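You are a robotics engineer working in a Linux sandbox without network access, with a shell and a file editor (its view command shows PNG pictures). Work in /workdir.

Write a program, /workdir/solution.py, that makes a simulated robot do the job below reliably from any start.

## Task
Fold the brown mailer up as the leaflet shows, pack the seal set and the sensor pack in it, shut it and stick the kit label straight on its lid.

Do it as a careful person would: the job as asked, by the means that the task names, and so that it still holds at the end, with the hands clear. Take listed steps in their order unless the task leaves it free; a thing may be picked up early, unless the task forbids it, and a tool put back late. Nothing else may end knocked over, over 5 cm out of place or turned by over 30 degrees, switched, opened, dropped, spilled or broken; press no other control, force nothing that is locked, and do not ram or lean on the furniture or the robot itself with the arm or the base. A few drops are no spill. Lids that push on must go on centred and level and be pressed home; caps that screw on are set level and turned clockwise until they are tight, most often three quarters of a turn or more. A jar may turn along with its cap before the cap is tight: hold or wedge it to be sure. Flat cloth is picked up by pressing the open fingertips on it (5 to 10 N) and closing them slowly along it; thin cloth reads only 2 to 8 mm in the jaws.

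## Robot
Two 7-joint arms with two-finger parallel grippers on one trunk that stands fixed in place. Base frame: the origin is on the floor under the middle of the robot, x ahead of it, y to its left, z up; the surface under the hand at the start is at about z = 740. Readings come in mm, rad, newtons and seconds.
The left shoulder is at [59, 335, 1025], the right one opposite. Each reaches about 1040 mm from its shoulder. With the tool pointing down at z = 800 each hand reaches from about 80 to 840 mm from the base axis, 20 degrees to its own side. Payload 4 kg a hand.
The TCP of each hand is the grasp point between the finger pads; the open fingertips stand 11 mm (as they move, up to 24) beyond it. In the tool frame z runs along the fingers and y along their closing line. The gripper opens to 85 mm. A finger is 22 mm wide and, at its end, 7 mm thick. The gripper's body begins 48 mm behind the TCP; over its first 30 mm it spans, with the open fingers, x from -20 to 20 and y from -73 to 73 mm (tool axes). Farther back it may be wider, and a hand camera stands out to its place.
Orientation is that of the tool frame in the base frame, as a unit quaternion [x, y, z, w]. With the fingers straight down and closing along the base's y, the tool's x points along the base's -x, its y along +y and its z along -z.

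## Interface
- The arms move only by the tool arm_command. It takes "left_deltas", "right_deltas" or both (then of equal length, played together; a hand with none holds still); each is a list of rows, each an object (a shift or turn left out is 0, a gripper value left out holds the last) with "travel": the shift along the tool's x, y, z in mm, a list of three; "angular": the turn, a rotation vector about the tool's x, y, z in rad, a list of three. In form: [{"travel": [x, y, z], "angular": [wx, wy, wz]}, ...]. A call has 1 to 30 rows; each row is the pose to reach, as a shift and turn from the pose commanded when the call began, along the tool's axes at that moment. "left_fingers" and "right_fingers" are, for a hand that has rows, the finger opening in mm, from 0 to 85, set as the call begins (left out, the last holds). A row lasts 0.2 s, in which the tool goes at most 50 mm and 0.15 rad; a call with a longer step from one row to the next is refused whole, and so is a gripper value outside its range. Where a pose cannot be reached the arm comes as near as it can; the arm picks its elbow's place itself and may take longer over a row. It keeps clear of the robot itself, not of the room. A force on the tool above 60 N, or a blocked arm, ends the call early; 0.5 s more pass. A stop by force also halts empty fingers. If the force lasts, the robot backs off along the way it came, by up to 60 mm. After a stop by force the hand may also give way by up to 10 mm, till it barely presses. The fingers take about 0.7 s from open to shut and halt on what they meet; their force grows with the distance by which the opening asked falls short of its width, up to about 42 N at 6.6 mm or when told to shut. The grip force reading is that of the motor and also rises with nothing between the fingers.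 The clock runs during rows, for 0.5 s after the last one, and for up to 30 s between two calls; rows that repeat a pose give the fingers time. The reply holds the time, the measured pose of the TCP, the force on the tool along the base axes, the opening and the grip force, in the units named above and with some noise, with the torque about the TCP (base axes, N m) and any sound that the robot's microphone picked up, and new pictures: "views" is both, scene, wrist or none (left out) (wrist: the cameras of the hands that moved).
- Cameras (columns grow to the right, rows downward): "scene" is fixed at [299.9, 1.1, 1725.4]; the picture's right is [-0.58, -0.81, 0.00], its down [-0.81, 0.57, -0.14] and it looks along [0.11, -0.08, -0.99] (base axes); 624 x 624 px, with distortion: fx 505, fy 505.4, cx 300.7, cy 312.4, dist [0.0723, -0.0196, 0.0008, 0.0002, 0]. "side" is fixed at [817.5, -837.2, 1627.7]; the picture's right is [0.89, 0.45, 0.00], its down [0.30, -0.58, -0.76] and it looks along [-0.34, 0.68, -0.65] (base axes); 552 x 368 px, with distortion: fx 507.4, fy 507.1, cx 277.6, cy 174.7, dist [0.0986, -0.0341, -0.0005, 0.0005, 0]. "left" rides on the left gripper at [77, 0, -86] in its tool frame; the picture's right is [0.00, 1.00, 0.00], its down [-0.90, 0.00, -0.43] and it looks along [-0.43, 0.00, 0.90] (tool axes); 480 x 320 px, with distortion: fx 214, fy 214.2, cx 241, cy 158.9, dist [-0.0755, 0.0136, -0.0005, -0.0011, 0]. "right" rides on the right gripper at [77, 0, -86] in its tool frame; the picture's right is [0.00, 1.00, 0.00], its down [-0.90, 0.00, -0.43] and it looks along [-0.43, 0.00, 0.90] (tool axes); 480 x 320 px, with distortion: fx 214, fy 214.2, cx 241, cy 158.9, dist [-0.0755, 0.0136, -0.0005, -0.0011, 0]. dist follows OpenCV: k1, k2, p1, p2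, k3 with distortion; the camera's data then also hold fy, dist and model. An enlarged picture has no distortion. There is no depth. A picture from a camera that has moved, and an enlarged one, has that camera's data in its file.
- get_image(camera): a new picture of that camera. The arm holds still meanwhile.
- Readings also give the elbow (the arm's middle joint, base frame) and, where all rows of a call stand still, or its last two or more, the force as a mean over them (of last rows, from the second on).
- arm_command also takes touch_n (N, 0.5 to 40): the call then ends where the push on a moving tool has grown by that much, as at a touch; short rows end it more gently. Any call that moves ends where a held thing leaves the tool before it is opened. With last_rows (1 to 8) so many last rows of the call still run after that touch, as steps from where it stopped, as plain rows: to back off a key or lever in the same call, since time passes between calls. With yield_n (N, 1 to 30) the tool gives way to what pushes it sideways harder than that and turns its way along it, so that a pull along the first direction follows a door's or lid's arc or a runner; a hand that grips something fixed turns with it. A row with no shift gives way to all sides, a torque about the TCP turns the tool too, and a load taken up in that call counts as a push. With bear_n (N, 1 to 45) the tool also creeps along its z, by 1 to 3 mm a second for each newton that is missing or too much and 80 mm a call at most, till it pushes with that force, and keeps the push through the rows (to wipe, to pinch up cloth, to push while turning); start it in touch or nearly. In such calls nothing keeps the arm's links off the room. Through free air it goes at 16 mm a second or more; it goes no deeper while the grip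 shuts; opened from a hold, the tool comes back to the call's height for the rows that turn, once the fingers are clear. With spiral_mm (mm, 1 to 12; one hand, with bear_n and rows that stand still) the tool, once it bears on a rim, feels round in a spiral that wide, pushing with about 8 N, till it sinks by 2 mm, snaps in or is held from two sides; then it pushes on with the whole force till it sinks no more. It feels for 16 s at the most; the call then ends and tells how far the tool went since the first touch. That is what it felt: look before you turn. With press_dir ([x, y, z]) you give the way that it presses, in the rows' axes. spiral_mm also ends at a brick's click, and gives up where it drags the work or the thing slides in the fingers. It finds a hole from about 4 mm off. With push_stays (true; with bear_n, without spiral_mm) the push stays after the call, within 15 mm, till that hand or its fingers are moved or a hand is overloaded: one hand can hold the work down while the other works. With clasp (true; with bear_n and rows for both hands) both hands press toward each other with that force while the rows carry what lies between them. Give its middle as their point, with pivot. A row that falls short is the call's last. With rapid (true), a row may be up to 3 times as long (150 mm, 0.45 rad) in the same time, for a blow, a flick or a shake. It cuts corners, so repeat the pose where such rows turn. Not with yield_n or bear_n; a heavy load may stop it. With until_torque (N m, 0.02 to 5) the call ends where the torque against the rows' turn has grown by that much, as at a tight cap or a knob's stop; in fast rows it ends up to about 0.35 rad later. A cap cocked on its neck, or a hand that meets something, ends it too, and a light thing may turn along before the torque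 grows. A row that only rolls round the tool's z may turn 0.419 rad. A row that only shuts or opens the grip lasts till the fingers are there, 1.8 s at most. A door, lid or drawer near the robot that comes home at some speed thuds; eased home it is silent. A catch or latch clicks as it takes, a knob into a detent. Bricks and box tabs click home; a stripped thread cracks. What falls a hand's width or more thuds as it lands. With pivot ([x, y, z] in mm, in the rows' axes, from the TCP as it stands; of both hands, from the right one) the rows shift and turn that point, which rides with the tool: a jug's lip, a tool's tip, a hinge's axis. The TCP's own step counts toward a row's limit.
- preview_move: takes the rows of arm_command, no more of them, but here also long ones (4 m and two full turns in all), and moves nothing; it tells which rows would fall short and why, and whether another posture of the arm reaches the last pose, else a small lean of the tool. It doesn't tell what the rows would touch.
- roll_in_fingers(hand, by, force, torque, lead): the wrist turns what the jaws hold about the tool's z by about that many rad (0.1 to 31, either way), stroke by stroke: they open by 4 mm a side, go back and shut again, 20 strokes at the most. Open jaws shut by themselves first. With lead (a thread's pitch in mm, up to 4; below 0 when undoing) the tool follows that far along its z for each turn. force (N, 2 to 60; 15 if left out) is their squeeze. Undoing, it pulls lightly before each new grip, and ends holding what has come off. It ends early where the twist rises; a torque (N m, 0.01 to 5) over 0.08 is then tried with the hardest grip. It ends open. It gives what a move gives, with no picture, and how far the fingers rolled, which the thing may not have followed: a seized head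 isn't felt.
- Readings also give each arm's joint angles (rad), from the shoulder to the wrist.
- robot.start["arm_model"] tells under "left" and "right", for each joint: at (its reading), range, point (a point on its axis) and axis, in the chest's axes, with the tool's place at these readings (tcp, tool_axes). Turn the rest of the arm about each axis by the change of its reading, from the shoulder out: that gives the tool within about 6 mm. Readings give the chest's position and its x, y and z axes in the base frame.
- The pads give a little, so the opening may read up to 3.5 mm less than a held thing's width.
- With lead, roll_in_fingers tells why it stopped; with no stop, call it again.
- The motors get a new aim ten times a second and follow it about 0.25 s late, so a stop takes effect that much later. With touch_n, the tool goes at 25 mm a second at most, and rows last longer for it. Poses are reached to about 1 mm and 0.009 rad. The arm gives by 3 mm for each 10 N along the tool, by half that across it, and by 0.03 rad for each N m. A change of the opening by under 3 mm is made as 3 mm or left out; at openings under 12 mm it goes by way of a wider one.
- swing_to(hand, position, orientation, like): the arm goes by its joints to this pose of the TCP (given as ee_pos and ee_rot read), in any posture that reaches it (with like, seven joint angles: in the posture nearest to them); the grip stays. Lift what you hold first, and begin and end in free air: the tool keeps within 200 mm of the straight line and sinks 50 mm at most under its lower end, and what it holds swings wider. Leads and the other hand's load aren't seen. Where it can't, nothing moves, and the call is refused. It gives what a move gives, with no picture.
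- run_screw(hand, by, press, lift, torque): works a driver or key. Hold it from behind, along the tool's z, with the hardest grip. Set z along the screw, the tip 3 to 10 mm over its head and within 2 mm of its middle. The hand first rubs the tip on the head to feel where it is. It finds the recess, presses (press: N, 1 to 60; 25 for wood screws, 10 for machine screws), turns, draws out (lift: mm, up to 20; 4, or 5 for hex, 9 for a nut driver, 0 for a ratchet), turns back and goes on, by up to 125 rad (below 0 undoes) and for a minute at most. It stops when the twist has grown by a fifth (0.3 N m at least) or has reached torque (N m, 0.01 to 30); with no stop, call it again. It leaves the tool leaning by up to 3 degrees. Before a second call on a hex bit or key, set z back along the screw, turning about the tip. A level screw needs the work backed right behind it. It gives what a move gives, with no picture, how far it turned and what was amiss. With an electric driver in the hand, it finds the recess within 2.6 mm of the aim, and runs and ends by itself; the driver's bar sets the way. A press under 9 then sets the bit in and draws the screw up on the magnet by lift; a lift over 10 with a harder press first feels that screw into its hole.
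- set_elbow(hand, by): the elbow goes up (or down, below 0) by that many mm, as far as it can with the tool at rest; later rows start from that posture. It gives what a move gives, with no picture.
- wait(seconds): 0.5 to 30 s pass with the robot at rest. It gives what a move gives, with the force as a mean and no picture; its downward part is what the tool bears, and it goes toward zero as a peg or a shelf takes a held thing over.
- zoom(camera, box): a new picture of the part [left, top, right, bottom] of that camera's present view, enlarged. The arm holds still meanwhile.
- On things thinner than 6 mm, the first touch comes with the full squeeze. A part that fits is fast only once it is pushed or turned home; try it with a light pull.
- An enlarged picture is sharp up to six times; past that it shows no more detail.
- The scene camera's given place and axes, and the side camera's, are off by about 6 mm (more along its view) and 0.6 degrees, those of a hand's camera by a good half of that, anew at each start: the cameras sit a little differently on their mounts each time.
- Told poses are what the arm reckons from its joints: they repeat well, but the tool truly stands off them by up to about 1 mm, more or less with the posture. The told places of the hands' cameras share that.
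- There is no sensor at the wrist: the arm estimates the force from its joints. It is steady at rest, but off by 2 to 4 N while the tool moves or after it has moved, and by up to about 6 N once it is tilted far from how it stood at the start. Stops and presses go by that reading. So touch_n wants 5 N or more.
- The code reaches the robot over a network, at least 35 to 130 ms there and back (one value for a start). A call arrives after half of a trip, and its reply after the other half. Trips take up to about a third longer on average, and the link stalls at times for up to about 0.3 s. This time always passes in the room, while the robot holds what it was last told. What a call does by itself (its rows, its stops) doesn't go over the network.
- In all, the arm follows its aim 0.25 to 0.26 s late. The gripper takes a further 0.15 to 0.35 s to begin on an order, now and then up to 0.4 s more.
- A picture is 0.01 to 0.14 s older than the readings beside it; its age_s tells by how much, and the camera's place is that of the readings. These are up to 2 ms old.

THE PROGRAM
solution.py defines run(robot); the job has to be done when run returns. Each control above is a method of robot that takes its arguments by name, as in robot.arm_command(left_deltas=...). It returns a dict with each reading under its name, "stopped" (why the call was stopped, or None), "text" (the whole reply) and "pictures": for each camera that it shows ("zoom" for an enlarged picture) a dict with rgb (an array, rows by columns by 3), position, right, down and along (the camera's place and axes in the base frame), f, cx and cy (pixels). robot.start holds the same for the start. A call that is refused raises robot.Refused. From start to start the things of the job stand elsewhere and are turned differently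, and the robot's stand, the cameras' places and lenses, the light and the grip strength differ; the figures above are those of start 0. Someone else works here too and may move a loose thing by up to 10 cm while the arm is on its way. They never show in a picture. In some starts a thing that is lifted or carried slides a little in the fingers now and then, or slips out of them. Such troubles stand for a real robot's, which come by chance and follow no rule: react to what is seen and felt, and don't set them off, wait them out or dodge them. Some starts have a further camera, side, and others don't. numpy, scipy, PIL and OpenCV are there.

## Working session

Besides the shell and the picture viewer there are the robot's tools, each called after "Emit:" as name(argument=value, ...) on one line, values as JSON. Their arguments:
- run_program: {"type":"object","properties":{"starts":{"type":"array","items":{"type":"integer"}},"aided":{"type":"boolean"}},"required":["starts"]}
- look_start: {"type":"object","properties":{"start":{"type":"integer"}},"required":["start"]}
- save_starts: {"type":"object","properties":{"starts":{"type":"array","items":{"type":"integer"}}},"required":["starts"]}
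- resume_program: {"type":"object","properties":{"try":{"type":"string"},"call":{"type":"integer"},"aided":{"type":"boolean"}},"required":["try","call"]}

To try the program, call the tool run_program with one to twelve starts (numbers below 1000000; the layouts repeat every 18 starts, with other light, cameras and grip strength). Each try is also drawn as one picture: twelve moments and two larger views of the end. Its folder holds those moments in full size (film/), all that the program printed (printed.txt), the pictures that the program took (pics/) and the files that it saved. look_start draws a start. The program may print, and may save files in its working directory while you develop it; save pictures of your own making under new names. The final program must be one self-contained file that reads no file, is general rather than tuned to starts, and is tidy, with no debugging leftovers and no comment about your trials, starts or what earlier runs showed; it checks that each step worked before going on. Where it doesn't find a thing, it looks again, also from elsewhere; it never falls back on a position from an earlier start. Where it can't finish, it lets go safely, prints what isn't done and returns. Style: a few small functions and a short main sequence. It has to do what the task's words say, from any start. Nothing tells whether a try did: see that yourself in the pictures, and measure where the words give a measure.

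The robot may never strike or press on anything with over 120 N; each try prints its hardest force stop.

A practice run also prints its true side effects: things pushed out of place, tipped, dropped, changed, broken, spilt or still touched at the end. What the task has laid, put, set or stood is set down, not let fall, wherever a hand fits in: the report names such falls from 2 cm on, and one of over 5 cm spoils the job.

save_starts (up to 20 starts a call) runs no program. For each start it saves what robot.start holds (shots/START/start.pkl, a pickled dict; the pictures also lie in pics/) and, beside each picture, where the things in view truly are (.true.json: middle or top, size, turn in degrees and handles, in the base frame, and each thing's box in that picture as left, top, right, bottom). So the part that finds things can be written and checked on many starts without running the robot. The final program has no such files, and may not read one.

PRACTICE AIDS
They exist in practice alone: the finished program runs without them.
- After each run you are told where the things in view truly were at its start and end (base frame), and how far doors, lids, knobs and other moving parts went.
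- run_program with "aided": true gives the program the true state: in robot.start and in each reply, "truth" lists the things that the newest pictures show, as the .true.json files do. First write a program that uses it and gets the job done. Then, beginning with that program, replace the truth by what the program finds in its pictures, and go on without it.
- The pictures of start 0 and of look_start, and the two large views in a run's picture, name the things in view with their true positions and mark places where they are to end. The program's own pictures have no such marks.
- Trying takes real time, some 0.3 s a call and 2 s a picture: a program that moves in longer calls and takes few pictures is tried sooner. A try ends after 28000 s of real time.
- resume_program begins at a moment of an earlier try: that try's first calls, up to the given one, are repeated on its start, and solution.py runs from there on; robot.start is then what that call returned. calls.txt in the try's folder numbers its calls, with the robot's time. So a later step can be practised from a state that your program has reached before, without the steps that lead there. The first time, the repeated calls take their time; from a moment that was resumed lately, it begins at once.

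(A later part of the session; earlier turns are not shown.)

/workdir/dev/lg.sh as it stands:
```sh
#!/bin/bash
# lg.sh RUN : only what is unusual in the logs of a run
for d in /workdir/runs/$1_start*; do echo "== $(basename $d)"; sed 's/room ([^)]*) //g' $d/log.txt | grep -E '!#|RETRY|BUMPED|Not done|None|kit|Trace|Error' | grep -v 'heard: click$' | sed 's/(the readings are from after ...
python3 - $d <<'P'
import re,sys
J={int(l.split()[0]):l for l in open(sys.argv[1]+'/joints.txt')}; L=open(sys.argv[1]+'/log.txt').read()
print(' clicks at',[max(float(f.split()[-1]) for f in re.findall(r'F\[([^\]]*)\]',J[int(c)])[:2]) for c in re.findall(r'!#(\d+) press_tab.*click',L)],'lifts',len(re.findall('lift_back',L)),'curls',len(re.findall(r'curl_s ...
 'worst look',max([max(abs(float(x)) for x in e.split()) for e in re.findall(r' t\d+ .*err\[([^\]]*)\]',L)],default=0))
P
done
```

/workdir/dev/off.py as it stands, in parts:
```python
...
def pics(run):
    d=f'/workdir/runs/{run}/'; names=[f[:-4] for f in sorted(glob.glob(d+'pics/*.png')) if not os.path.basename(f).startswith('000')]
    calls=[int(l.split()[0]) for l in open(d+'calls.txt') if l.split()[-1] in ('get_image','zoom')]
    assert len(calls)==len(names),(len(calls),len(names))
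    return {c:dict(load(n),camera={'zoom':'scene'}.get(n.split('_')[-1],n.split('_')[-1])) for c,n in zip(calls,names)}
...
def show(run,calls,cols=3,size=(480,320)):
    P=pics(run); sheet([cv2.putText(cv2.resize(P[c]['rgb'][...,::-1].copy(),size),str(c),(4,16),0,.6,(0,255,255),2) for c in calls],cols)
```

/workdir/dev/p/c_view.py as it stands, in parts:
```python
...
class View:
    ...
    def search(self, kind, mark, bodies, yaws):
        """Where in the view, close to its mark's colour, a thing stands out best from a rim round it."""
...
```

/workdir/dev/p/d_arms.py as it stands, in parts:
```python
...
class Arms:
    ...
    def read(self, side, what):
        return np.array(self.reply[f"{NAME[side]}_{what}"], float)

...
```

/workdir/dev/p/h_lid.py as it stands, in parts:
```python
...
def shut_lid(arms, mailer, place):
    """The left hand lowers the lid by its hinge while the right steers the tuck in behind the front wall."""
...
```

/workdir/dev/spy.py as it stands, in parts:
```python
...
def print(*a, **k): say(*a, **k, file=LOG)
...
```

Emit:
run_program(starts=[36,37,38,42,53,49], aided=true)

```text
start 36: the program ran to its end; ended at 899 s after 486 calls; force stops 1, the hardest at 60 N; side effects: none; picture: runs/076_start36/film.png
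truly, at the start (base frame, mm): brown mailer middle [368.0, -28.0, 741.0], turned -108.0 degrees; seal set middle [571.0, 192.0, 748.0], turned -169.0 degrees; brown mailer inside top [371.0, -29.0, 743.0], turned -108.0 degrees; sensor pack middle [469.0, 273.0, 748.0], turned 141.0 degrees; kit label middle [508.0, -305.0, 815.0], turned -79.0 degrees; label dispenser middle [592.0, -289.0, 797.0], turned -79.0 degrees; brown mailer left inner wall middle [424.0, 142.0, 741.0], turned to -0.0 degrees (shut 90.0, open 0.0); brown mailer right lid wing middle [488.0, -171.0, 741.0], turned to 0.0 degrees (shut 90.0, open 0.0); brown mailer left wall top middle [415.0, 113.0, 741.0], turned to -0.0 degrees (shut 90.0, open 0.0); brown mailer right back ear middle [408.0, -155.0, 741.0], turned to 0.0 degrees (shut 90.0, open 0.0); brown mailer left outer wall middle [405.0, 83.0, 741.0], turned to -0.0 degrees (shut 90.0, open 0.0); brown mailer left back ear middle [476.0, 49.0, 741.0], turned to 0.0 degrees (shut 90.0, open 0.0); brown mailer lid middle [518.0, -78.0, 741.0], turned to -0.0 degrees (shut 90.0, open 0.0); brown mailer tuck flap middle [589.0, -102.0, 741.0], turned to -0.0 degrees (shut 90.0, open 0.0); brown mailer left front ear middle [327.0, 99.0, 741.0], turned to -0.0 degrees (shut 90.0, open 0.0); brown mailer right inner wall middle [311.0, -199.0, 741.0], turned to -0.0 degrees (shut 90.0, open 0.0)
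truly, at the end (base frame, mm): brown mailer middle [421.0, 93.0, 741.0], turned -88.0 degrees; seal set middle [420.0, 127.0, 751.0], turned -179.0 degrees; brown mailer inside top [425.0, 93.0, 743.0], turned -88.0 degrees; sensor pack middle [424.0, 59.0, 751.0], turned -177.0 degrees; kit label middle [422.0, 72.0, 798.0], turned -86.0 degrees; brown mailer left wall top middle [417.0, 178.0, 799.0], turned to 81.5 degrees (shut 90.0, open 0.0); brown mailer right wall top middle [425.0, 8.0, 799.0], turned to 81.4 degrees (shut 90.0, open 0.0); brown mailer left outer wall middle [417.0, 181.0, 770.0], turned to 89.6 degrees (shut 90.0, open 0.0); brown mailer right outer wall middle [425.0, 4.0, 770.0], turned to 89.6 degrees (shut 90.0, open 0.0); brown mailer left inner wall middle [418.0, 174.0, 772.0], turned to 97.7 degrees (shut 90.0, open 0.0); brown mailer right inner wall middle [425.0, 11.0, 772.0], turned to 97.8 degrees (shut 90.0, open 0.0); brown mailer left front ear middle [388.0, 177.0, 769.0], turned to 89.4 degrees (shut 90.0, open 0.0); brown mailer right front ear middle [395.0, 6.0, 769.0], turned to 89.4 degrees (shut 90.0, open 0.0); label dispenser middle [592.0, -289.0, 797.0], turned -79.0 degrees; brown mailer left back ear middle [446.0, 179.0, 768.0], turned to 89.5 degrees (shut 90.0, open 0.0); brown mailer right back ear middle [453.0, 9.0, 768.0], turned to 89.5 degrees (shut 90.0, open 0.0)
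truly, parts that move: brown mailer left inner wall turns from 90 (shut) to 0 (open) degrees: -0 at the start, -0 to 109 on the way, 97.7 at the end; brown mailer right lid wing turns from 90 (shut) to 0 (open) degrees: 0 at the start, 0 to 172 on the way, 102.7 at the end; brown mailer left wall top turns from 90 (shut) to 0 (open) degrees: -0 at the start, -0.5 to 98.3 on the way, 81.5 at the end; brown mailer right back ear turns from 90 (shut) to 0 (open) degrees: 0 at the start, -42.5 to 169.5 on the way, 89.5 at the end; brown mailer left outer wall turns from 90 (shut) to 0 (open) degrees: -0 at the start, -3.5 to 90.4 on the way, 89.6 at the end; brown mailer left back ear turns from 90 (shut) to 0 (open) degrees: 0 at the start, -42.5 to 168.8 on the way, 89.5 at the end; brown mailer lid turns from 90 (shut) to 0 (open) degrees: -0 at the start, -4 to 91.5 on the way, 91.5 at the end; brown mailer tuck flap turns from 90 (shut) to 0 (open) degrees: -0 at the start, -0 to 116 on the way, 88 at the end
 #486 see_on_lid:1191 kit  (422,71,-87) err[-0.  -0.8 -0.5]

start 37: the program ran to its end; ended at 915 s after 477 calls; force stops 0; side effects: none; picture: runs/076_start37/film.png
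truly, at the start (base frame, mm): brown mailer middle [347.0, 5.0, 741.0], turned -79.0 degrees; seal set middle [482.0, 299.0, 748.0], turned 54.0 degrees; brown mailer inside top [351.0, 5.0, 743.0], turned -79.0 degrees; sensor pack middle [406.0, 426.0, 748.0], turned 173.0 degrees; kit label middle [368.0, -288.0, 815.0], turned -98.0 degrees; brown mailer right back ear middle [444.0, -86.0, 741.0], turned to 0.0 degrees (shut 90.0, open 0.0); brown mailer right lid wing middle [521.0, -61.0, 741.0], turned to 0.0 degrees (shut 90.0, open 0.0); brown mailer back wall middle [426.0, 20.0, 741.0], turned to -0.0 degrees (shut 90.0, open 0.0); brown mailer right outer wall middle [369.0, -110.0, 741.0], turned to -0.0 degrees (shut 90.0, open 0.0); brown mailer lid middle [503.0, 34.0, 741.0], turned to -0.0 degrees (shut 90.0, open 0.0); brown mailer right wall top middle [375.0, -142.0, 741.0], turned to -0.0 degrees (shut 90.0, open 0.0); brown mailer right inner wall middle [381.0, -172.0, 741.0], turned to -0.0 degrees (shut 90.0, open 0.0); brown mailer tuck flap middle [576.0, 48.0, 741.0], turned to -0.0 degrees (shut 90.0, open 0.0); brown mailer right front ear middle [290.0, -116.0, 741.0], turned to -0.0 degrees (shut 90.0, open 0.0); brown mailer left back ear middle [404.0, 125.0, 741.0], turned to 0.0 degrees (shut 90.0, open 0.0); brown mailer left lid wing middle [485.0, 130.0, 741.0], turned to 0.0 degrees (shut 90.0, open 0.0)
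truly, at the end (base frame, mm): brown mailer middle [374.0, 85.0, 741.0], turned -88.0 degrees; seal set middle [373.0, 121.0, 751.0], turned -1.0 degrees; brown mailer inside top [378.0, 85.0, 743.0], turned -88.0 degrees; sensor pack middle [368.0, 51.0, 751.0], turned 180.0 degrees; kit label middle [375.0, 66.0, 807.0], turned -90.0 degrees; label dispenser middle [452.0, -301.0, 797.0], turned -98.0 degrees; brown mailer left wall top middle [372.0, 170.0, 799.0], turned to 81.7 degrees (shut 90.0, open 0.0); brown mailer right wall top middle [377.0, 0.0, 799.0], turned to 79.3 degrees (shut 90.0, open 0.0); brown mailer left outer wall middle [372.0, 174.0, 770.0], turned to 89.6 degrees (shut 90.0, open 0.0); brown mailer right outer wall middle [377.0, -3.0, 770.0], turned to 89.6 degrees (shut 90.0, open 0.0); brown mailer left back ear middle [401.0, 171.0, 768.0], turned to 89.4 degrees (shut 90.0, open 0.0); brown mailer right back ear middle [406.0, 1.0, 768.0], turned to 89.5 degrees (shut 90.0, open 0.0); brown mailer left lid wing middle [371.0, 157.0, 785.0], turned to 103.1 degrees (shut 90.0, open 0.0); brown mailer right lid wing middle [375.0, 13.0, 785.0], turned to 102.8 degrees (shut 90.0, open 0.0); brown mailer left inner wall middle [372.0, 166.0, 772.0], turned to 97.5 degrees (shut 90.0, open 0.0); brown mailer right inner wall middle [377.0, 4.0, 772.0], turned to 99.8 degrees (shut 90.0, open 0.0)
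truly, parts that move: brown mailer right back ear turns from 90 (shut) to 0 (open) degrees: 0 at the start, -49.1 to 170.3 on the way, 89.5 at the end; brown mailer right lid wing turns from 90 (shut) to 0 (open) degrees: 0 at the start, 0 to 172 on the way, 102.8 at the end; brown mailer back wall turns from 90 (shut) to 0 (open) degrees: -0 at the start, -1.3 to 156.6 on the way, 90.3 at the end; brown mailer right outer wall turns from 90 (shut) to 0 (open) degrees: -0 at the start, -1.3 to 90.5 on the way, 89.6 at the end; brown mailer lid turns from 90 (shut) to 0 (open) degrees: -0 at the start, -7.1 to 83.6 on the way, 82.6 at the end; brown mailer right wall top turns from 90 (shut) to 0 (open) degrees: -0 at the start, -1.5 to 83 on the way, 79.3 at the end; brown mailer right inner wall turns from 90 (shut) to 0 (open) degrees: -0 at the start, -0 to 134 on the way, 99.8 at the end; brown mailer tuck flap turns from 90 (shut) to 0 (open) degrees: -0 at the start, -0 to 116 on the way, 95.9 at the end
 #477 see_on_lid:1191 kit  (375,66,-90) err[-0.4 -0.1 -0. ]

start 38: the program ran to its end; ended at 891 s after 447 calls; force stops 0; side effects: none; picture: runs/076_start38/film.png
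truly, at the start (base frame, mm): brown mailer middle [357.0, -27.0, 741.0], turned -71.0 degrees; seal set middle [460.0, 379.0, 748.0], turned 177.0 degrees; brown mailer inside top [361.0, -26.0, 743.0], turned -71.0 degrees; sensor pack middle [259.0, 218.0, 748.0], turned 160.0 degrees; kit label middle [519.0, -386.0, 815.0], turned -95.0 degrees; brown mailer right back ear middle [466.0, -103.0, 741.0], turned to 0.0 degrees (shut 90.0, open 0.0); brown mailer right inner wall middle [416.0, -197.0, 741.0], turned to -0.0 degrees (shut 90.0, open 0.0); brown mailer right wall top middle [406.0, -168.0, 741.0], turned to -0.0 degrees (shut 90.0, open 0.0); brown mailer right lid wing middle [539.0, -68.0, 741.0], turned to 0.0 degrees (shut 90.0, open 0.0); brown mailer right outer wall middle [395.0, -138.0, 741.0], turned to -0.0 degrees (shut 90.0, open 0.0); brown mailer left lid wing middle [475.0, 117.0, 741.0], turned to 0.0 degrees (shut 90.0, open 0.0); label dispenser middle [603.0, -394.0, 797.0], turned -95.0 degrees; brown mailer back wall middle [433.0, -1.0, 741.0], turned to -0.0 degrees (shut 90.0, open 0.0); brown mailer right front ear middle [318.0, -154.0, 741.0], turned to -0.0 degrees (shut 90.0, open 0.0); brown mailer lid middle [507.0, 25.0, 741.0], turned to -0.0 degrees (shut 90.0, open 0.0); brown mailer left back ear middle [396.0, 100.0, 741.0], turned to 0.0 degrees (shut 90.0, open 0.0)
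truly, at the end (base frame, mm): brown mailer middle [419.0, 90.0, 741.0], turned -87.0 degrees; seal set middle [420.0, 124.0, 751.0], turned -179.0 degrees; brown mailer inside top [423.0, 90.0, 743.0], turned -87.0 degrees; sensor pack middle [425.0, 56.0, 751.0], turned -176.0 degrees; kit label middle [424.0, 71.0, 798.0], turned -86.0 degrees; brown mailer left wall top middle [415.0, 175.0, 799.0], turned to 81.4 degrees (shut 90.0, open 0.0); brown mailer right wall top middle [424.0, 5.0, 799.0], turned to 79.6 degrees (shut 90.0, open 0.0); brown mailer left outer wall middle [415.0, 178.0, 770.0], turned to 89.6 degrees (shut 90.0, open 0.0); brown mailer right outer wall middle [424.0, 1.0, 770.0], turned to 89.6 degrees (shut 90.0, open 0.0); brown mailer left inner wall middle [415.0, 171.0, 772.0], turned to 97.8 degrees (shut 90.0, open 0.0); brown mailer right inner wall middle [424.0, 8.0, 772.0], turned to 99.5 degrees (shut 90.0, open 0.0); brown mailer left front ear middle [385.0, 173.0, 769.0], turned to 89.4 degrees (shut 90.0, open 0.0); brown mailer right front ear middle [395.0, 3.0, 769.0], turned to 89.4 degrees (shut 90.0, open 0.0); brown mailer left back ear middle [443.0, 176.0, 768.0], turned to 89.5 degrees (shut 90.0, open 0.0); brown mailer right back ear middle [452.0, 6.0, 768.0], turned to 89.5 degrees (shut 90.0, open 0.0); brown mailer left lid wing middle [416.0, 162.0, 776.0], turned to 103.1 degrees (shut 90.0, open 0.0)
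truly, parts that move: brown mailer right back ear turns from 90 (shut) to 0 (open) degrees: 0 at the start, -48.7 to 170.3 on the way, 89.5 at the end; brown mailer right inner wall turns from 90 (shut) to 0 (open) degrees: -0 at the start, -0 to 132.5 on the way, 99.5 at the end; brown mailer right wall top turns from 90 (shut) to 0 (open) degrees: -0 at the start, -2.6 to 82 on the way, 79.6 at the end; brown mailer right lid wing turns from 90 (shut) to 0 (open) degrees: 0 at the start, 0 to 172 on the way, 102.8 at the end; brown mailer right outer wall turns from 90 (shut) to 0 (open) degrees: -0 at the start, -1.3 to 90.5 on the way, 89.6 at the end; brown mailer left lid wing turns from 90 (shut) to 0 (open) degrees: 0 at the start, 0 to 172 on the way, 103.1 at the end; brown mailer back wall turns from 90 (shut) to 0 (open) degrees: -0 at the start, -1.3 to 156.7 on the way, 91.1 at the end; brown mailer right front ear turns from 90 (shut) to 0 (open) degrees: -0 at the start, -62.6 to 171 on the way, 89.4 at the end
 #447 see_on_lid:1191 kit  (423,71,-87) err[-0.8 -0.3 -0.6]

start 42: the program ran to its end; ended at 926 s after 492 calls; force stops 0; side effects: none; picture: runs/076_start42/film.png
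truly, at the start (base frame, mm): brown mailer middle [549.0, 11.0, 741.0], turned 105.0 degrees; seal set middle [328.0, 288.0, 748.0], turned -137.0 degrees; brown mailer inside top [545.0, 10.0, 743.0], turned 105.0 degrees; sensor pack middle [527.0, 354.0, 748.0], turned 108.0 degrees; kit label middle [507.0, -370.0, 815.0], turned -59.0 degrees; brown mailer left back ear middle [500.0, -112.0, 741.0], turned to 0.0 degrees (shut 90.0, open 0.0); brown mailer left wall top middle [586.0, -133.0, 741.0], turned to -0.0 degrees (shut 90.0, open 0.0); brown mailer left inner wall middle [594.0, -163.0, 741.0], turned to -0.0 degrees (shut 90.0, open 0.0); brown mailer left outer wall middle [578.0, -102.0, 741.0], turned to -0.0 degrees (shut 90.0, open 0.0); brown mailer left lid wing middle [420.0, -123.0, 741.0], turned to 0.0 degrees (shut 90.0, open 0.0); label dispenser middle [580.0, -326.0, 797.0], turned -59.0 degrees; brown mailer back wall middle [472.0, -9.0, 741.0], turned to -0.0 degrees (shut 90.0, open 0.0); brown mailer left front ear middle [652.0, -73.0, 741.0], turned to -0.0 degrees (shut 90.0, open 0.0); brown mailer lid middle [396.0, -28.0, 741.0], turned to -0.0 degrees (shut 90.0, open 0.0); brown mailer front wall middle [626.0, 31.0, 741.0], turned to 0.0 degrees (shut 90.0, open 0.0); brown mailer right inner wall middle [504.0, 186.0, 741.0], turned to -0.0 degrees (shut 90.0, open 0.0)
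truly, at the end (base frame, mm): brown mailer middle [418.0, 91.0, 741.0], turned -89.0 degrees; seal set middle [413.0, 125.0, 751.0], turned -180.0 degrees; brown mailer inside top [422.0, 91.0, 743.0], turned -89.0 degrees; sensor pack middle [418.0, 57.0, 751.0], turned 2.0 degrees; kit label middle [417.0, 68.0, 798.0], turned -91.0 degrees; brown mailer right wall top middle [420.0, 5.0, 799.0], turned to 81.4 degrees (shut 90.0, open 0.0); brown mailer left wall top middle [416.0, 176.0, 799.0], turned to 79.1 degrees (shut 90.0, open 0.0); brown mailer right outer wall middle [420.0, 2.0, 770.0], turned to 89.6 degrees (shut 90.0, open 0.0); brown mailer left outer wall middle [416.0, 179.0, 770.0], turned to 89.6 degrees (shut 90.0, open 0.0); brown mailer right inner wall middle [420.0, 9.0, 772.0], turned to 97.8 degrees (shut 90.0, open 0.0); brown mailer right front ear middle [391.0, 5.0, 769.0], turned to 89.4 degrees (shut 90.0, open 0.0); brown mailer left inner wall middle [416.0, 172.0, 772.0], turned to 100.0 degrees (shut 90.0, open 0.0); brown mailer right back ear middle [448.0, 6.0, 768.0], turned to 89.5 degrees (shut 90.0, open 0.0); brown mailer left front ear middle [387.0, 175.0, 769.0], turned to 89.4 degrees (shut 90.0, open 0.0); brown mailer left back ear middle [445.0, 176.0, 768.0], turned to 89.5 degrees (shut 90.0, open 0.0); brown mailer right lid wing middle [421.0, 18.0, 776.0], turned to 102.7 degrees (shut 90.0, open 0.0)
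truly, parts that move: brown mailer left back ear turns from 90 (shut) to 0 (open) degrees: 0 at the start, -42.3 to 170.9 on the way, 89.5 at the end; brown mailer left wall top turns from 90 (shut) to 0 (open) degrees: -0 at the start, -0.4 to 82.1 on the way, 79.1 at the end; brown mailer left inner wall turns from 90 (shut) to 0 (open) degrees: -0 at the start, -0 to 136 on the way, 100 at the end; brown mailer left outer wall turns from 90 (shut) to 0 (open) degrees: -0 at the start, -3.6 to 90.6 on the way, 89.6 at the end; brown mailer left lid wing turns from 90 (shut) to 0 (open) degrees: 0 at the start, 0 to 172 on the way, 103.1 at the end; brown mailer back wall turns from 90 (shut) to 0 (open) degrees: -0 at the start, -1.4 to 154.9 on the way, 91.1 at the end; brown mailer left front ear turns from 90 (shut) to 0 (open) degrees: -0 at the start, -59.2 to 165.2 on the way, 89.4 at the end; brown mailer lid turns from 90 (shut) to 0 (open) degrees: -0 at the start, -3.8 to 91.5 on the way, 91.5 at the end
 #492 see_on_lid:1191 kit  (418,68,-91) err[ 0.8  0.4 -0.3]

start 53: the program ran to its end; ended at 869 s after 447 calls; force stops 0; side effects: none; picture: runs/076_start53/film.png
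truly, at the start (base frame, mm): brown mailer middle [333.0, 135.0, 741.0], turned -114.0 degrees; seal set middle [328.0, 446.0, 748.0], turned 61.0 degrees; brown mailer inside top [337.0, 134.0, 743.0], turned -114.0 degrees; sensor pack middle [561.0, 332.0, 748.0], turned -119.0 degrees; kit label middle [390.0, -220.0, 815.0], turned -72.0 degrees; brown mailer right back ear middle [362.0, 6.0, 741.0], turned to 0.0 degrees (shut 90.0, open 0.0); brown mailer right lid wing middle [440.0, -18.0, 741.0], turned to 0.0 degrees (shut 90.0, open 0.0); brown mailer right outer wall middle [286.0, 28.0, 741.0], turned to -0.0 degrees (shut 90.0, open 0.0); brown mailer right wall top middle [274.0, -1.0, 741.0], turned to -0.0 degrees (shut 90.0, open 0.0); brown mailer right inner wall middle [261.0, -29.0, 741.0], turned to -0.0 degrees (shut 90.0, open 0.0); label dispenser middle [471.0, -194.0, 797.0], turned -72.0 degrees; brown mailer back wall middle [407.0, 103.0, 741.0], turned to -0.0 degrees (shut 90.0, open 0.0); brown mailer lid middle [478.0, 72.0, 741.0], turned to -0.0 degrees (shut 90.0, open 0.0); brown mailer left inner wall middle [405.0, 300.0, 741.0], turned to -0.0 degrees (shut 90.0, open 0.0); brown mailer right front ear middle [218.0, 68.0, 741.0], turned to -0.0 degrees (shut 90.0, open 0.0); brown mailer tuck flap middle [547.0, 42.0, 741.0], turned to -0.0 degrees (shut 90.0, open 0.0)
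truly, at the end (base frame, mm): brown mailer middle [409.0, 158.0, 741.0], turned -89.0 degrees; seal set middle [412.0, 193.0, 751.0], turned -1.0 degrees; brown mailer inside top [413.0, 158.0, 743.0], turned -89.0 degrees; sensor pack middle [412.0, 124.0, 751.0], turned -179.0 degrees; kit label middle [412.0, 138.0, 798.0], turned -89.0 degrees; label dispenser middle [471.0, -194.0, 797.0], turned -72.0 degrees; brown mailer left wall top middle [408.0, 243.0, 799.0], turned to 77.8 degrees (shut 90.0, open 0.0); brown mailer right wall top middle [411.0, 73.0, 799.0], turned to 81.8 degrees (shut 90.0, open 0.0); brown mailer left outer wall middle [408.0, 246.0, 770.0], turned to 89.6 degrees (shut 90.0, open 0.0); brown mailer right outer wall middle [411.0, 69.0, 770.0], turned to 89.6 degrees (shut 90.0, open 0.0); brown mailer left inner wall middle [408.0, 239.0, 772.0], turned to 101.4 degrees (shut 90.0, open 0.0); brown mailer right inner wall middle [410.0, 76.0, 772.0], turned to 97.4 degrees (shut 90.0, open 0.0); brown mailer left front ear middle [378.0, 242.0, 769.0], turned to 89.5 degrees (shut 90.0, open 0.0); brown mailer left back ear middle [436.0, 243.0, 768.0], turned to 89.5 degrees (shut 90.0, open 0.0); brown mailer right front ear middle [381.0, 72.0, 769.0], turned to 89.4 degrees (shut 90.0, open 0.0); brown mailer right back ear middle [439.0, 73.0, 768.0], turned to 89.5 degrees (shut 90.0, open 0.0)
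truly, parts that move: brown mailer right back ear turns from 90 (shut) to 0 (open) degrees: 0 at the start, -53.5 to 167.1 on the way, 89.5 at the end; brown mailer right lid wing turns from 90 (shut) to 0 (open) degrees: 0 at the start, 0 to 172 on the way, 102.7 at the end; brown mailer right outer wall turns from 90 (shut) to 0 (open) degrees: -0 at the start, -1.2 to 90.5 on the way, 89.6 at the end; brown mailer right wall top turns from 90 (shut) to 0 (open) degrees: -0 at the start, -2.4 to 84.5 on the way, 81.8 at the end; brown mailer right inner wall turns from 90 (shut) to 0 (open) degrees: -0 at the start, -0 to 134.9 on the way, 97.4 at the end; brown mailer back wall turns from 90 (shut) to 0 (open) degrees: -0 at the start, -1.3 to 158.3 on the way, 91.2 at the end; brown mailer lid turns from 90 (shut) to 0 (open) degrees: -0 at the start, -10.1 to 91.5 on the way, 91.5 at the end; brown mailer left inner wall turns from 90 (shut) to 0 (open) degrees: -0 at the start, -0 to 136.8 on the way, 101.4 at the end
 #447 see_on_lid:1191 kit  (411,138,-89) err[-1.3 -0.3  0.3]

start 49: the program ran to its end; ended at 855 s after 459 calls; force stops 0; side effects: none; picture: runs/076_start49/film.png
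truly, at the start (base frame, mm): brown mailer middle [456.0, 98.0, 741.0], turned -106.0 degrees; seal set middle [349.0, 332.0, 748.0], turned -130.0 degrees; brown mailer inside top [460.0, 97.0, 743.0], turned -106.0 degrees; sensor pack middle [536.0, 360.0, 748.0], turned 51.0 degrees; kit label middle [417.0, -305.0, 815.0], turned -76.0 degrees; brown mailer right lid wing middle [582.0, -39.0, 741.0], turned to 0.0 degrees (shut 90.0, open 0.0); brown mailer right back ear middle [503.0, -27.0, 741.0], turned to 0.0 degrees (shut 90.0, open 0.0); label dispenser middle [499.0, -284.0, 797.0], turned -76.0 degrees; brown mailer right inner wall middle [407.0, -75.0, 741.0], turned to -0.0 degrees (shut 90.0, open 0.0); brown mailer right wall top middle [416.0, -46.0, 741.0], turned to -0.0 degrees (shut 90.0, open 0.0); brown mailer right outer wall middle [424.0, -15.0, 741.0], turned to -0.0 degrees (shut 90.0, open 0.0); brown mailer lid middle [609.0, 55.0, 741.0], turned to -0.0 degrees (shut 90.0, open 0.0); brown mailer back wall middle [533.0, 76.0, 741.0], turned to -0.0 degrees (shut 90.0, open 0.0); brown mailer tuck flap middle [680.0, 34.0, 741.0], turned to -0.0 degrees (shut 90.0, open 0.0); brown mailer left inner wall middle [505.0, 271.0, 741.0], turned to -0.0 degrees (shut 90.0, open 0.0); leaflet middle [801.0, -5.0, 873.0], turned -108.0 degrees
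truly, at the end (base frame, mm): brown mailer middle [420.0, 93.0, 741.0], turned -87.0 degrees; seal set middle [425.0, 127.0, 751.0], turned -178.0 degrees; brown mailer inside top [424.0, 93.0, 743.0], turned -87.0 degrees; sensor pack middle [425.0, 59.0, 751.0], turned 3.0 degrees; kit label middle [421.0, 71.0, 798.0], turned -87.0 degrees; label dispenser middle [499.0, -284.0, 797.0], turned -76.0 degrees; brown mailer right wall top middle [424.0, 7.0, 799.0], turned to 76.9 degrees (shut 90.0, open 0.0); brown mailer left wall top middle [416.0, 178.0, 799.0], turned to 81.1 degrees (shut 90.0, open 0.0); brown mailer right outer wall middle [424.0, 4.0, 770.0], turned to 89.7 degrees (shut 90.0, open 0.0); brown mailer left outer wall middle [416.0, 181.0, 770.0], turned to 89.6 degrees (shut 90.0, open 0.0); brown mailer right inner wall middle [424.0, 11.0, 772.0], turned to 102.2 degrees (shut 90.0, open 0.0); brown mailer left inner wall middle [417.0, 174.0, 772.0], turned to 98.1 degrees (shut 90.0, open 0.0); brown mailer left front ear middle [387.0, 176.0, 769.0], turned to 89.4 degrees (shut 90.0, open 0.0); brown mailer right front ear middle [395.0, 6.0, 769.0], turned to 89.5 degrees (shut 90.0, open 0.0); brown mailer right back ear middle [453.0, 9.0, 768.0], turned to 89.5 degrees (shut 90.0, open 0.0); brown mailer left back ear middle [445.0, 179.0, 768.0], turned to 89.5 degrees (shut 90.0, open 0.0)
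truly, parts that move: brown mailer right lid wing turns from 90 (shut) to 0 (open) degrees: 0 at the start, 0 to 172 on the way, 102.8 at the end; brown mailer right back ear turns from 90 (shut) to 0 (open) degrees: 0 at the start, -40 to 162.2 on the way, 89.5 at the end; brown mailer right inner wall turns from 90 (shut) to 0 (open) degrees: -0 at the start, -0 to 132.6 on the way, 102.2 at the end; brown mailer right wall top turns from 90 (shut) to 0 (open) degrees: -0 at the start, -2.4 to 81 on the way, 76.9 at the end; brown mailer right outer wall turns from 90 (shut) to 0 (open) degrees: -0 at the start, -1.2 to 90.5 on the way, 89.7 at the end; brown mailer lid turns from 90 (shut) to 0 (open) degrees: -0 at the start, -2.9 to 91.5 on the way, 91.5 at the end; brown mailer back wall turns from 90 (shut) to 0 (open) degrees: -0 at the start, -1.3 to 154.1 on the way, 91.2 at the end; brown mailer tuck flap turns from 90 (shut) to 0 (open) degrees: -0 at the start, -0 to 116 on the way, 88 at the end
 #459 see_on_lid:1191 kit  (420,71,-86) err[-1.   0.4  1. ]
```

```bash
cd /workdir/dev; ./lg.sh 076 | grep -v "see_on_lid\|see_label\|make_room"
```

```text
== 076_start36
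   RETRY #32 set the seal set aside
   RETRY #47 set the sensor pack aside
   !#54 drag:645 stopped in row 16 (left hand): LIMIT 60 N 
   BUMPED #54 turn the mailer square
 clicks at [40.0, 9.0] lifts 2 curls 3 worst look 0.9
== 076_start37
   RETRY #32 set the seal set aside
   RETRY #47 set the sensor pack aside
   RETRY #347 pack the sensor pack
 clicks at [28.0, 4.0] lifts 2 curls 2 worst look 9.5
== 076_start38
   RETRY #30 set the seal set aside
   RETRY #42 set the seal set aside
   RETRY #57 set the sensor pack aside
   !#288 press_tab:950 heard: click | stopped in row 3 (left hand): left
 clicks at [31.0, 1.0] lifts 2 curls 2 worst look 1.3
== 076_start42
   RETRY #32 set the seal set aside
   RETRY #47 set the sensor pack aside
 clicks at [49.0, 25.0] lifts 2 curls 2 worst look 2.2
== 076_start49
   RETRY #32 set the seal set aside
   RETRY #47 set the sensor pack aside
 #410 look_around:583 kit  (419,-301,-76) err[2.2 3.5 0.2]
 clicks at [39.0, 2.0] lifts 2 curls 2 worst look 1.7
== 076_start53
   RETRY #32 set the seal set aside
   RETRY #47 set the sensor pack aside
   !#239 press_tab:950 heard: click | stopped in row 3 (right hand): left
 clicks at [3.0, 16.0] lifts 2 curls 2 worst look 1.2
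```

```bash
cd /workdir/runs; grep -E "#3[3-9]|#4[0-3]" 076_start37/log.txt | cut -c1-200;  grep shut_lid 076_start37/joints.txt | sed -E 's/( -?[0-9]\.[0-9]{2}){7}//g' | cut -c1-110; echo; grep shut_lid 076_start38/joints.txt | sed -E 's/( -?[0-9]\.[0-9]{2}){7}//g' | cut -c1-110; grep -h "shut_lid.*lid~" 07[236]*/log.txt | sed -E 's/.*(err.*lid~[0-9]+).*( lid=[0-9]+).*/\1\2/' | tr '\n' ';'; cd ../dev; python3 - <<'P'
exec(open('off.py').read())
P=pics('076_start37'); L=open('../runs/076_start37/log.txt').read(); c=int(re.search(r'#(\d+) t\d+ shut_lid.*lid~',L)[1])
K=[k for k in P if k<=c]; print(K[-12:]); left=[k for k in K if P[k]['camera']=='left']
show('076_start37',[left[-3]]+K[-7:-3][:2]+K[-3:],3)
P
```

```text
 #332 t632 pack_in:1035 (447,1,-90) err[-0.3 -8.5 -0.2] | lfe=89 rbe=89 lO=90 lT=82 lI=98 rO=90 rT=80 rI=99
 #337 t643 bring:897 (448,1,-90) err[-0.3 -7.1 -0.1] | lfe=89 rbe=89 lO=90 lT=82 lI=98 rO=90 rT=80 rI=99
   RETRY #347 pack the sensor pack
 #348 t658 bring:897 (447,1,-90) err[-0.3 -7.9 -0.2] | B=89 rfe=89 rbe=89 rO=90 rT=80 rI=99
 #358 t674 pack_in:1027 (447,1,-90) err[ 0.1 -8.  -0.2] | F=89 B=89 lfe=89 lbe=89 lO=90 lT=82 lI=98
 #365 t692 pack_in:1035 (450,0,-90) err[-0.4 -7.1 -0.1] | rfe=89 rbe=89 lO=90 lT=82 lI=98 rO=90 rT=80 rI=99
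 #367 lies_well:1009 sens (450,-33,-96) err[ 2.5  0.5 -3.8]
 #372 t706 grip_lid:1093 (451,0,-90) err[-0.1 -5.5  0. ] lid~-2 | lfe=89 lbe=89 lO=90 lT=82 lI=98 rT=80
 #396 t762 fold_lid:1122 (423,91,-89) err[-0.2 -0.7 -0. ] tuck~60 | tuck=56 rfe=89 rbe=90 lO=90 lT=82 rO=90 rT=80 rI=99 lW=104 rW=103
 #416 t799 shut_lid:1153 (420,91,-88) err[ 0.3 -0.3  0. ] lid~82 | lfe=89 lbe=90 lO=90 lT=82 lI=98 rO=90 rT=80 rI=99 lW=103 rW=103
 #424 see_on_lid:1191 kit  None err
 #426 see_label:1163 kit  (368,-289,-99) err[ 0.  -0.8 -0.6]
398 shut_lid:1137 l [538. 293. 930.] F[ 0. -1.  0.] w60 g0 | r [456.  89. 974.] F[ 1.  1. -2.] w0 g21 |
399 shut_lid:1139 l [538. 293. 930.] F[ 0. -1.  0.] w60 g0 | r [368.  86. 876.] F[0. 0. 3.] w0 g21 |
400 shut_lid:1140 l [492.  92. 835.] F[ 2. -1.  0.] w60 g0 | r [369.  86. 877.] F[0. 0. 3.] w0 g21 |
401 shut_lid:1141 l [468.  92. 827.] F[ 4. -1.  3.] w61 g0 | r [368.  86. 876.] F[-1.  0.  2.] w0 g21 |
402 shut_lid:1142 l [468.  92. 826.] F[ 2. -1.  4.] w61 g1 | r [344.  86. 888.] F[ 0. -0.  0.] w0 g21 |
403 shut_lid:1143 l [470.  92. 827.] F[ 4. -1.  3.] w61 g1 | r [372.  86. 852.] F[-5.  1.  2.] w0 g21 |
404 shut_lid:1145 l [464.  92. 824.] F[ 5. -2.  2.] w61 g2 | r [368.  86. 836.] F[-4.  3.  3.] w0 g16 |
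405 shut_lid:1145 l [460.  91. 824.] F[ 4. -1.  3.] w61 g1 | r [363.  86. 827.] F[-4. -0.  2.] w0 g21 |
406 shut_lid:1146 l [458.  91. 822.] F[ 1. -1.  4.] w61 g0 | r [344.  86. 831.] F[ 2.  1. -0.] w0 g21 |
407 shut_lid:1148 l [453.  91. 819.] F[ 2. -1.  3.] w60 g0 | r [344.  86. 830.] F[ 1.  1. -0.] w0 g21 |
408 shut_lid:1148 l [450.  91. 818.] F[ 1. -1.  4.] w61 g2 | r [344.  86. 830.] F[ 1.  2. -0.] w0 g21 |
409 shut_lid:1148 l [446.  90. 820.] F[-0. -2. 14.] w63 g5 | r [344.  86. 830.] F[1. 1. 0.] w0 g21 |
410 shut_lid:1149 l [471.  92. 917.] F[-0. -1. -2.] w60 g0 | r [377. -80. 922.] F[ 4. -1. -1.] w0 g21 |

375 shut_lid:1137 l [535. 295. 929.] F[ 1.  2. -1.] w60 g0 | r [456.  89. 974.] F[2. 2. 1.] w0 g27 |
376 shut_lid:1139 l [535. 295. 930.] F[ 1.  3. -1.] w60 g0 | r [368.  86. 876.] F[2. 4. 2.] w0 g27 |
377 shut_lid:1140 l [491.  93. 835.] F[ 3.  2. -2.] w60 g0 | r [368.  86. 876.] F[2. 3. 3.] w0 g27 |
378 shut_lid:1141 l [469.  93. 826.] F[4. 2. 0.] w60 g0 | r [368.  86. 876.] F[1. 3. 1.] w0 g27 |
379 shut_lid:1142 l [468.  93. 826.] F[2. 2. 2.] w61 g1 | r [343.  85. 888.] F[ 3.  2. -1.] w0 g27 |
380 shut_lid:1143 l [469.  93. 826.] F[4. 2. 1.] w61 g1 | r [372.  86. 852.] F[-4. -0.  4.] w0 g27 |
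381 shut_lid:1145 l [465.  94. 825.] F[5. 2. 2.] w61 g4 | r [369.  86. 835.] F[-2.  0. -0.] w0 g28 |
382 shut_lid:1145 l [459.  93. 822.] F[6. 3. 4.] w60 g2 | r [362.  85. 827.] F[-1. -0.  1.] w0 g27 |
383 shut_lid:1146 l [458.  93. 822.] F[3. 2. 3.] w60 g2 | r [344.  86. 831.] F[ 1.  1. -1.] w0 g27 |
384 shut_lid:1148 l [453.  92. 819.] F[2. 3. 3.] w60 g1 | r [344.  86. 831.] F[ 1.  1. -1.] w0 g28 |
385 shut_lid:1148 l [449.  92. 816.] F[1. 2. 2.] w60 g1 | r [344.  86. 831.] F[ 1.  1. -1.] w0 g27 |
386 shut_lid:1148 l [447.  92. 815.] F[2. 2. 3.] w60 g0 | r [344.  86. 831.] F[ 0.  1. -1.] w0 g27 |
387 shut_lid:1149 l [470.  94. 917.] F[-1.  3. -0.] w60 g0 | r [379. -80. 923.] F[ 2. -1.  0.] w0 g27 |
 #460 t825 shut_lid:1101 (420,94,-87) err[ 0.8  0.  -0.1] lid~90 | lfe=89 rfe=89 lbe=90 rbe=90 lO=90 lT=81 lI=98 rO=90 rT=91 rI=89 lW=103; #396 t735 shut_lid:1101 (417,93,-88) err[1.6 0.6 0.2] lid~90 | lfe=89 rfe=89 lbe=89 rbe=90 lO=90 lT=91 lI=88 rO=90 rT=80 rI=99 lW=103; #424 t816 shut_lid:1101 (419,84,-87) err[ 2.  -1.   0.3] lid~90 | lfe=89 rfe=90 lbe=89 rbe=90 lO=90 lT=90 lI=89 rO=90 rT=78 rI=101 lW=103; #426 t776 shut_lid:1101 (421,92,-86) err[-0.4 -1.2 -0. ] lid~90 | lfe=89 rfe=89 lbe=90 lO=90 lT=80 lI=99 rO=90 rT=80 rI=99 lW=102; #430 t816 shut_lid:1101 (421,82,-84) err[ 0.4 -0.1 -0.1] lid~86 | lfe=89 rfe=89 lbe=90 rbe=90 lO=90 lT=81 lI=98 rO=90 rT=91 rI=89 lW=103; #406 t802 shut_lid:1102 (419,92,-87) err[ 0.2 -0.2 -0.2] lid~90 | lfe=89 rfe=90 lbe=90 rbe=90 lO=90 lT=81 lI=98 rO=90 rT=76 rI=103 lW=103 rW=103; #426 t801 shut_lid:1102 (420,94,-88) err[-1.1  0.3  0.2] lid~86 | rfe=90 lbe=90 rbe=90 lO=90 lT=81 lI=98 rO=90 rT=78 rI=101 rW=103; #382 t729 shut_lid:1102 (418,92,-87) err[-0.3  0.1 -0.1] lid~90 | lfe=89 rfe=89 lbe=90 rbe=90 lO=90 lT=83 lI=96 rO=90 rT=91 rI=88 lW=103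; #388 t749 shut_lid:1102 (417,90,-87) err[ 0.4 -0.8  0.2] lid~90 | lfe=89 rfe=89 lbe=90 rbe=90 lO=90 lT=79 lI=100 rO=90 rT=80 rI=100 lW=103; #415 t753 shut_lid:1102 (419,92,-87) err[ 0.3 -0.8  0.4] lid~90 | lfe=90 rfe=89 lbe=90 rbe=90 lO=90 lT=78 lI=101 rO=90 rT=82 rI=97 rW=103; #428 t791 shut_lid:1153 (421,93,-88) err[-0.1 -0.1  0.2] lid~90 | lfe=89 lbe=90 rbe=90 lO=90 lT=82 lI=98 rO=90 rT=82 rI=98 lW=103; #416 t799 shut_lid:1153 (420,91,-88) err[ 0.3 -0.3  0. ] lid~82 | lfe=89 lbe=90 lO=90 lT=82 lI=98 rO=90 rT=80 rI=99 lW=103 rW=103; #393 t779 shut_lid:1153 (419,90,-87) err[-0.1 -0.4 -0.1] lid~90 | lfe=89 rfe=89 lbe=90 rbe=90 lO=90 lT=81 lI=98 rO=90 rT=80 rI=99 rW=103; #435 t817 shut_lid:1153 (418,91,-89) err[-0.3 -0.  -0.1] lid~90 | lfe=89 rfe=89 lbe=90 rbe=90 lO=90 lT=79 lI=100 rO=90 rT=82 rI=98 rW=103; #397 t738 shut_lid:1153 (420,92,-87) err[ 0.7 -0.4  0. ] lid~90 | rfe=90 lbe=90 rbe=90 lO=90 lT=81 lI=98 rO=90 rT=77 rI=102 rW=103; #392 t759 shut_lid:1153 (408,158,-89) err[ 0.2 -1.2 -0.2] lid~90 | lfe=90 rfe=89 lbe=90 rbe=90 lO=90 lT=78 lI=101 rO=90 rT=82 rI=97;[358, 365, 367, 371, 372, 394, 395, 396, 397, 414, 415, 416]
```

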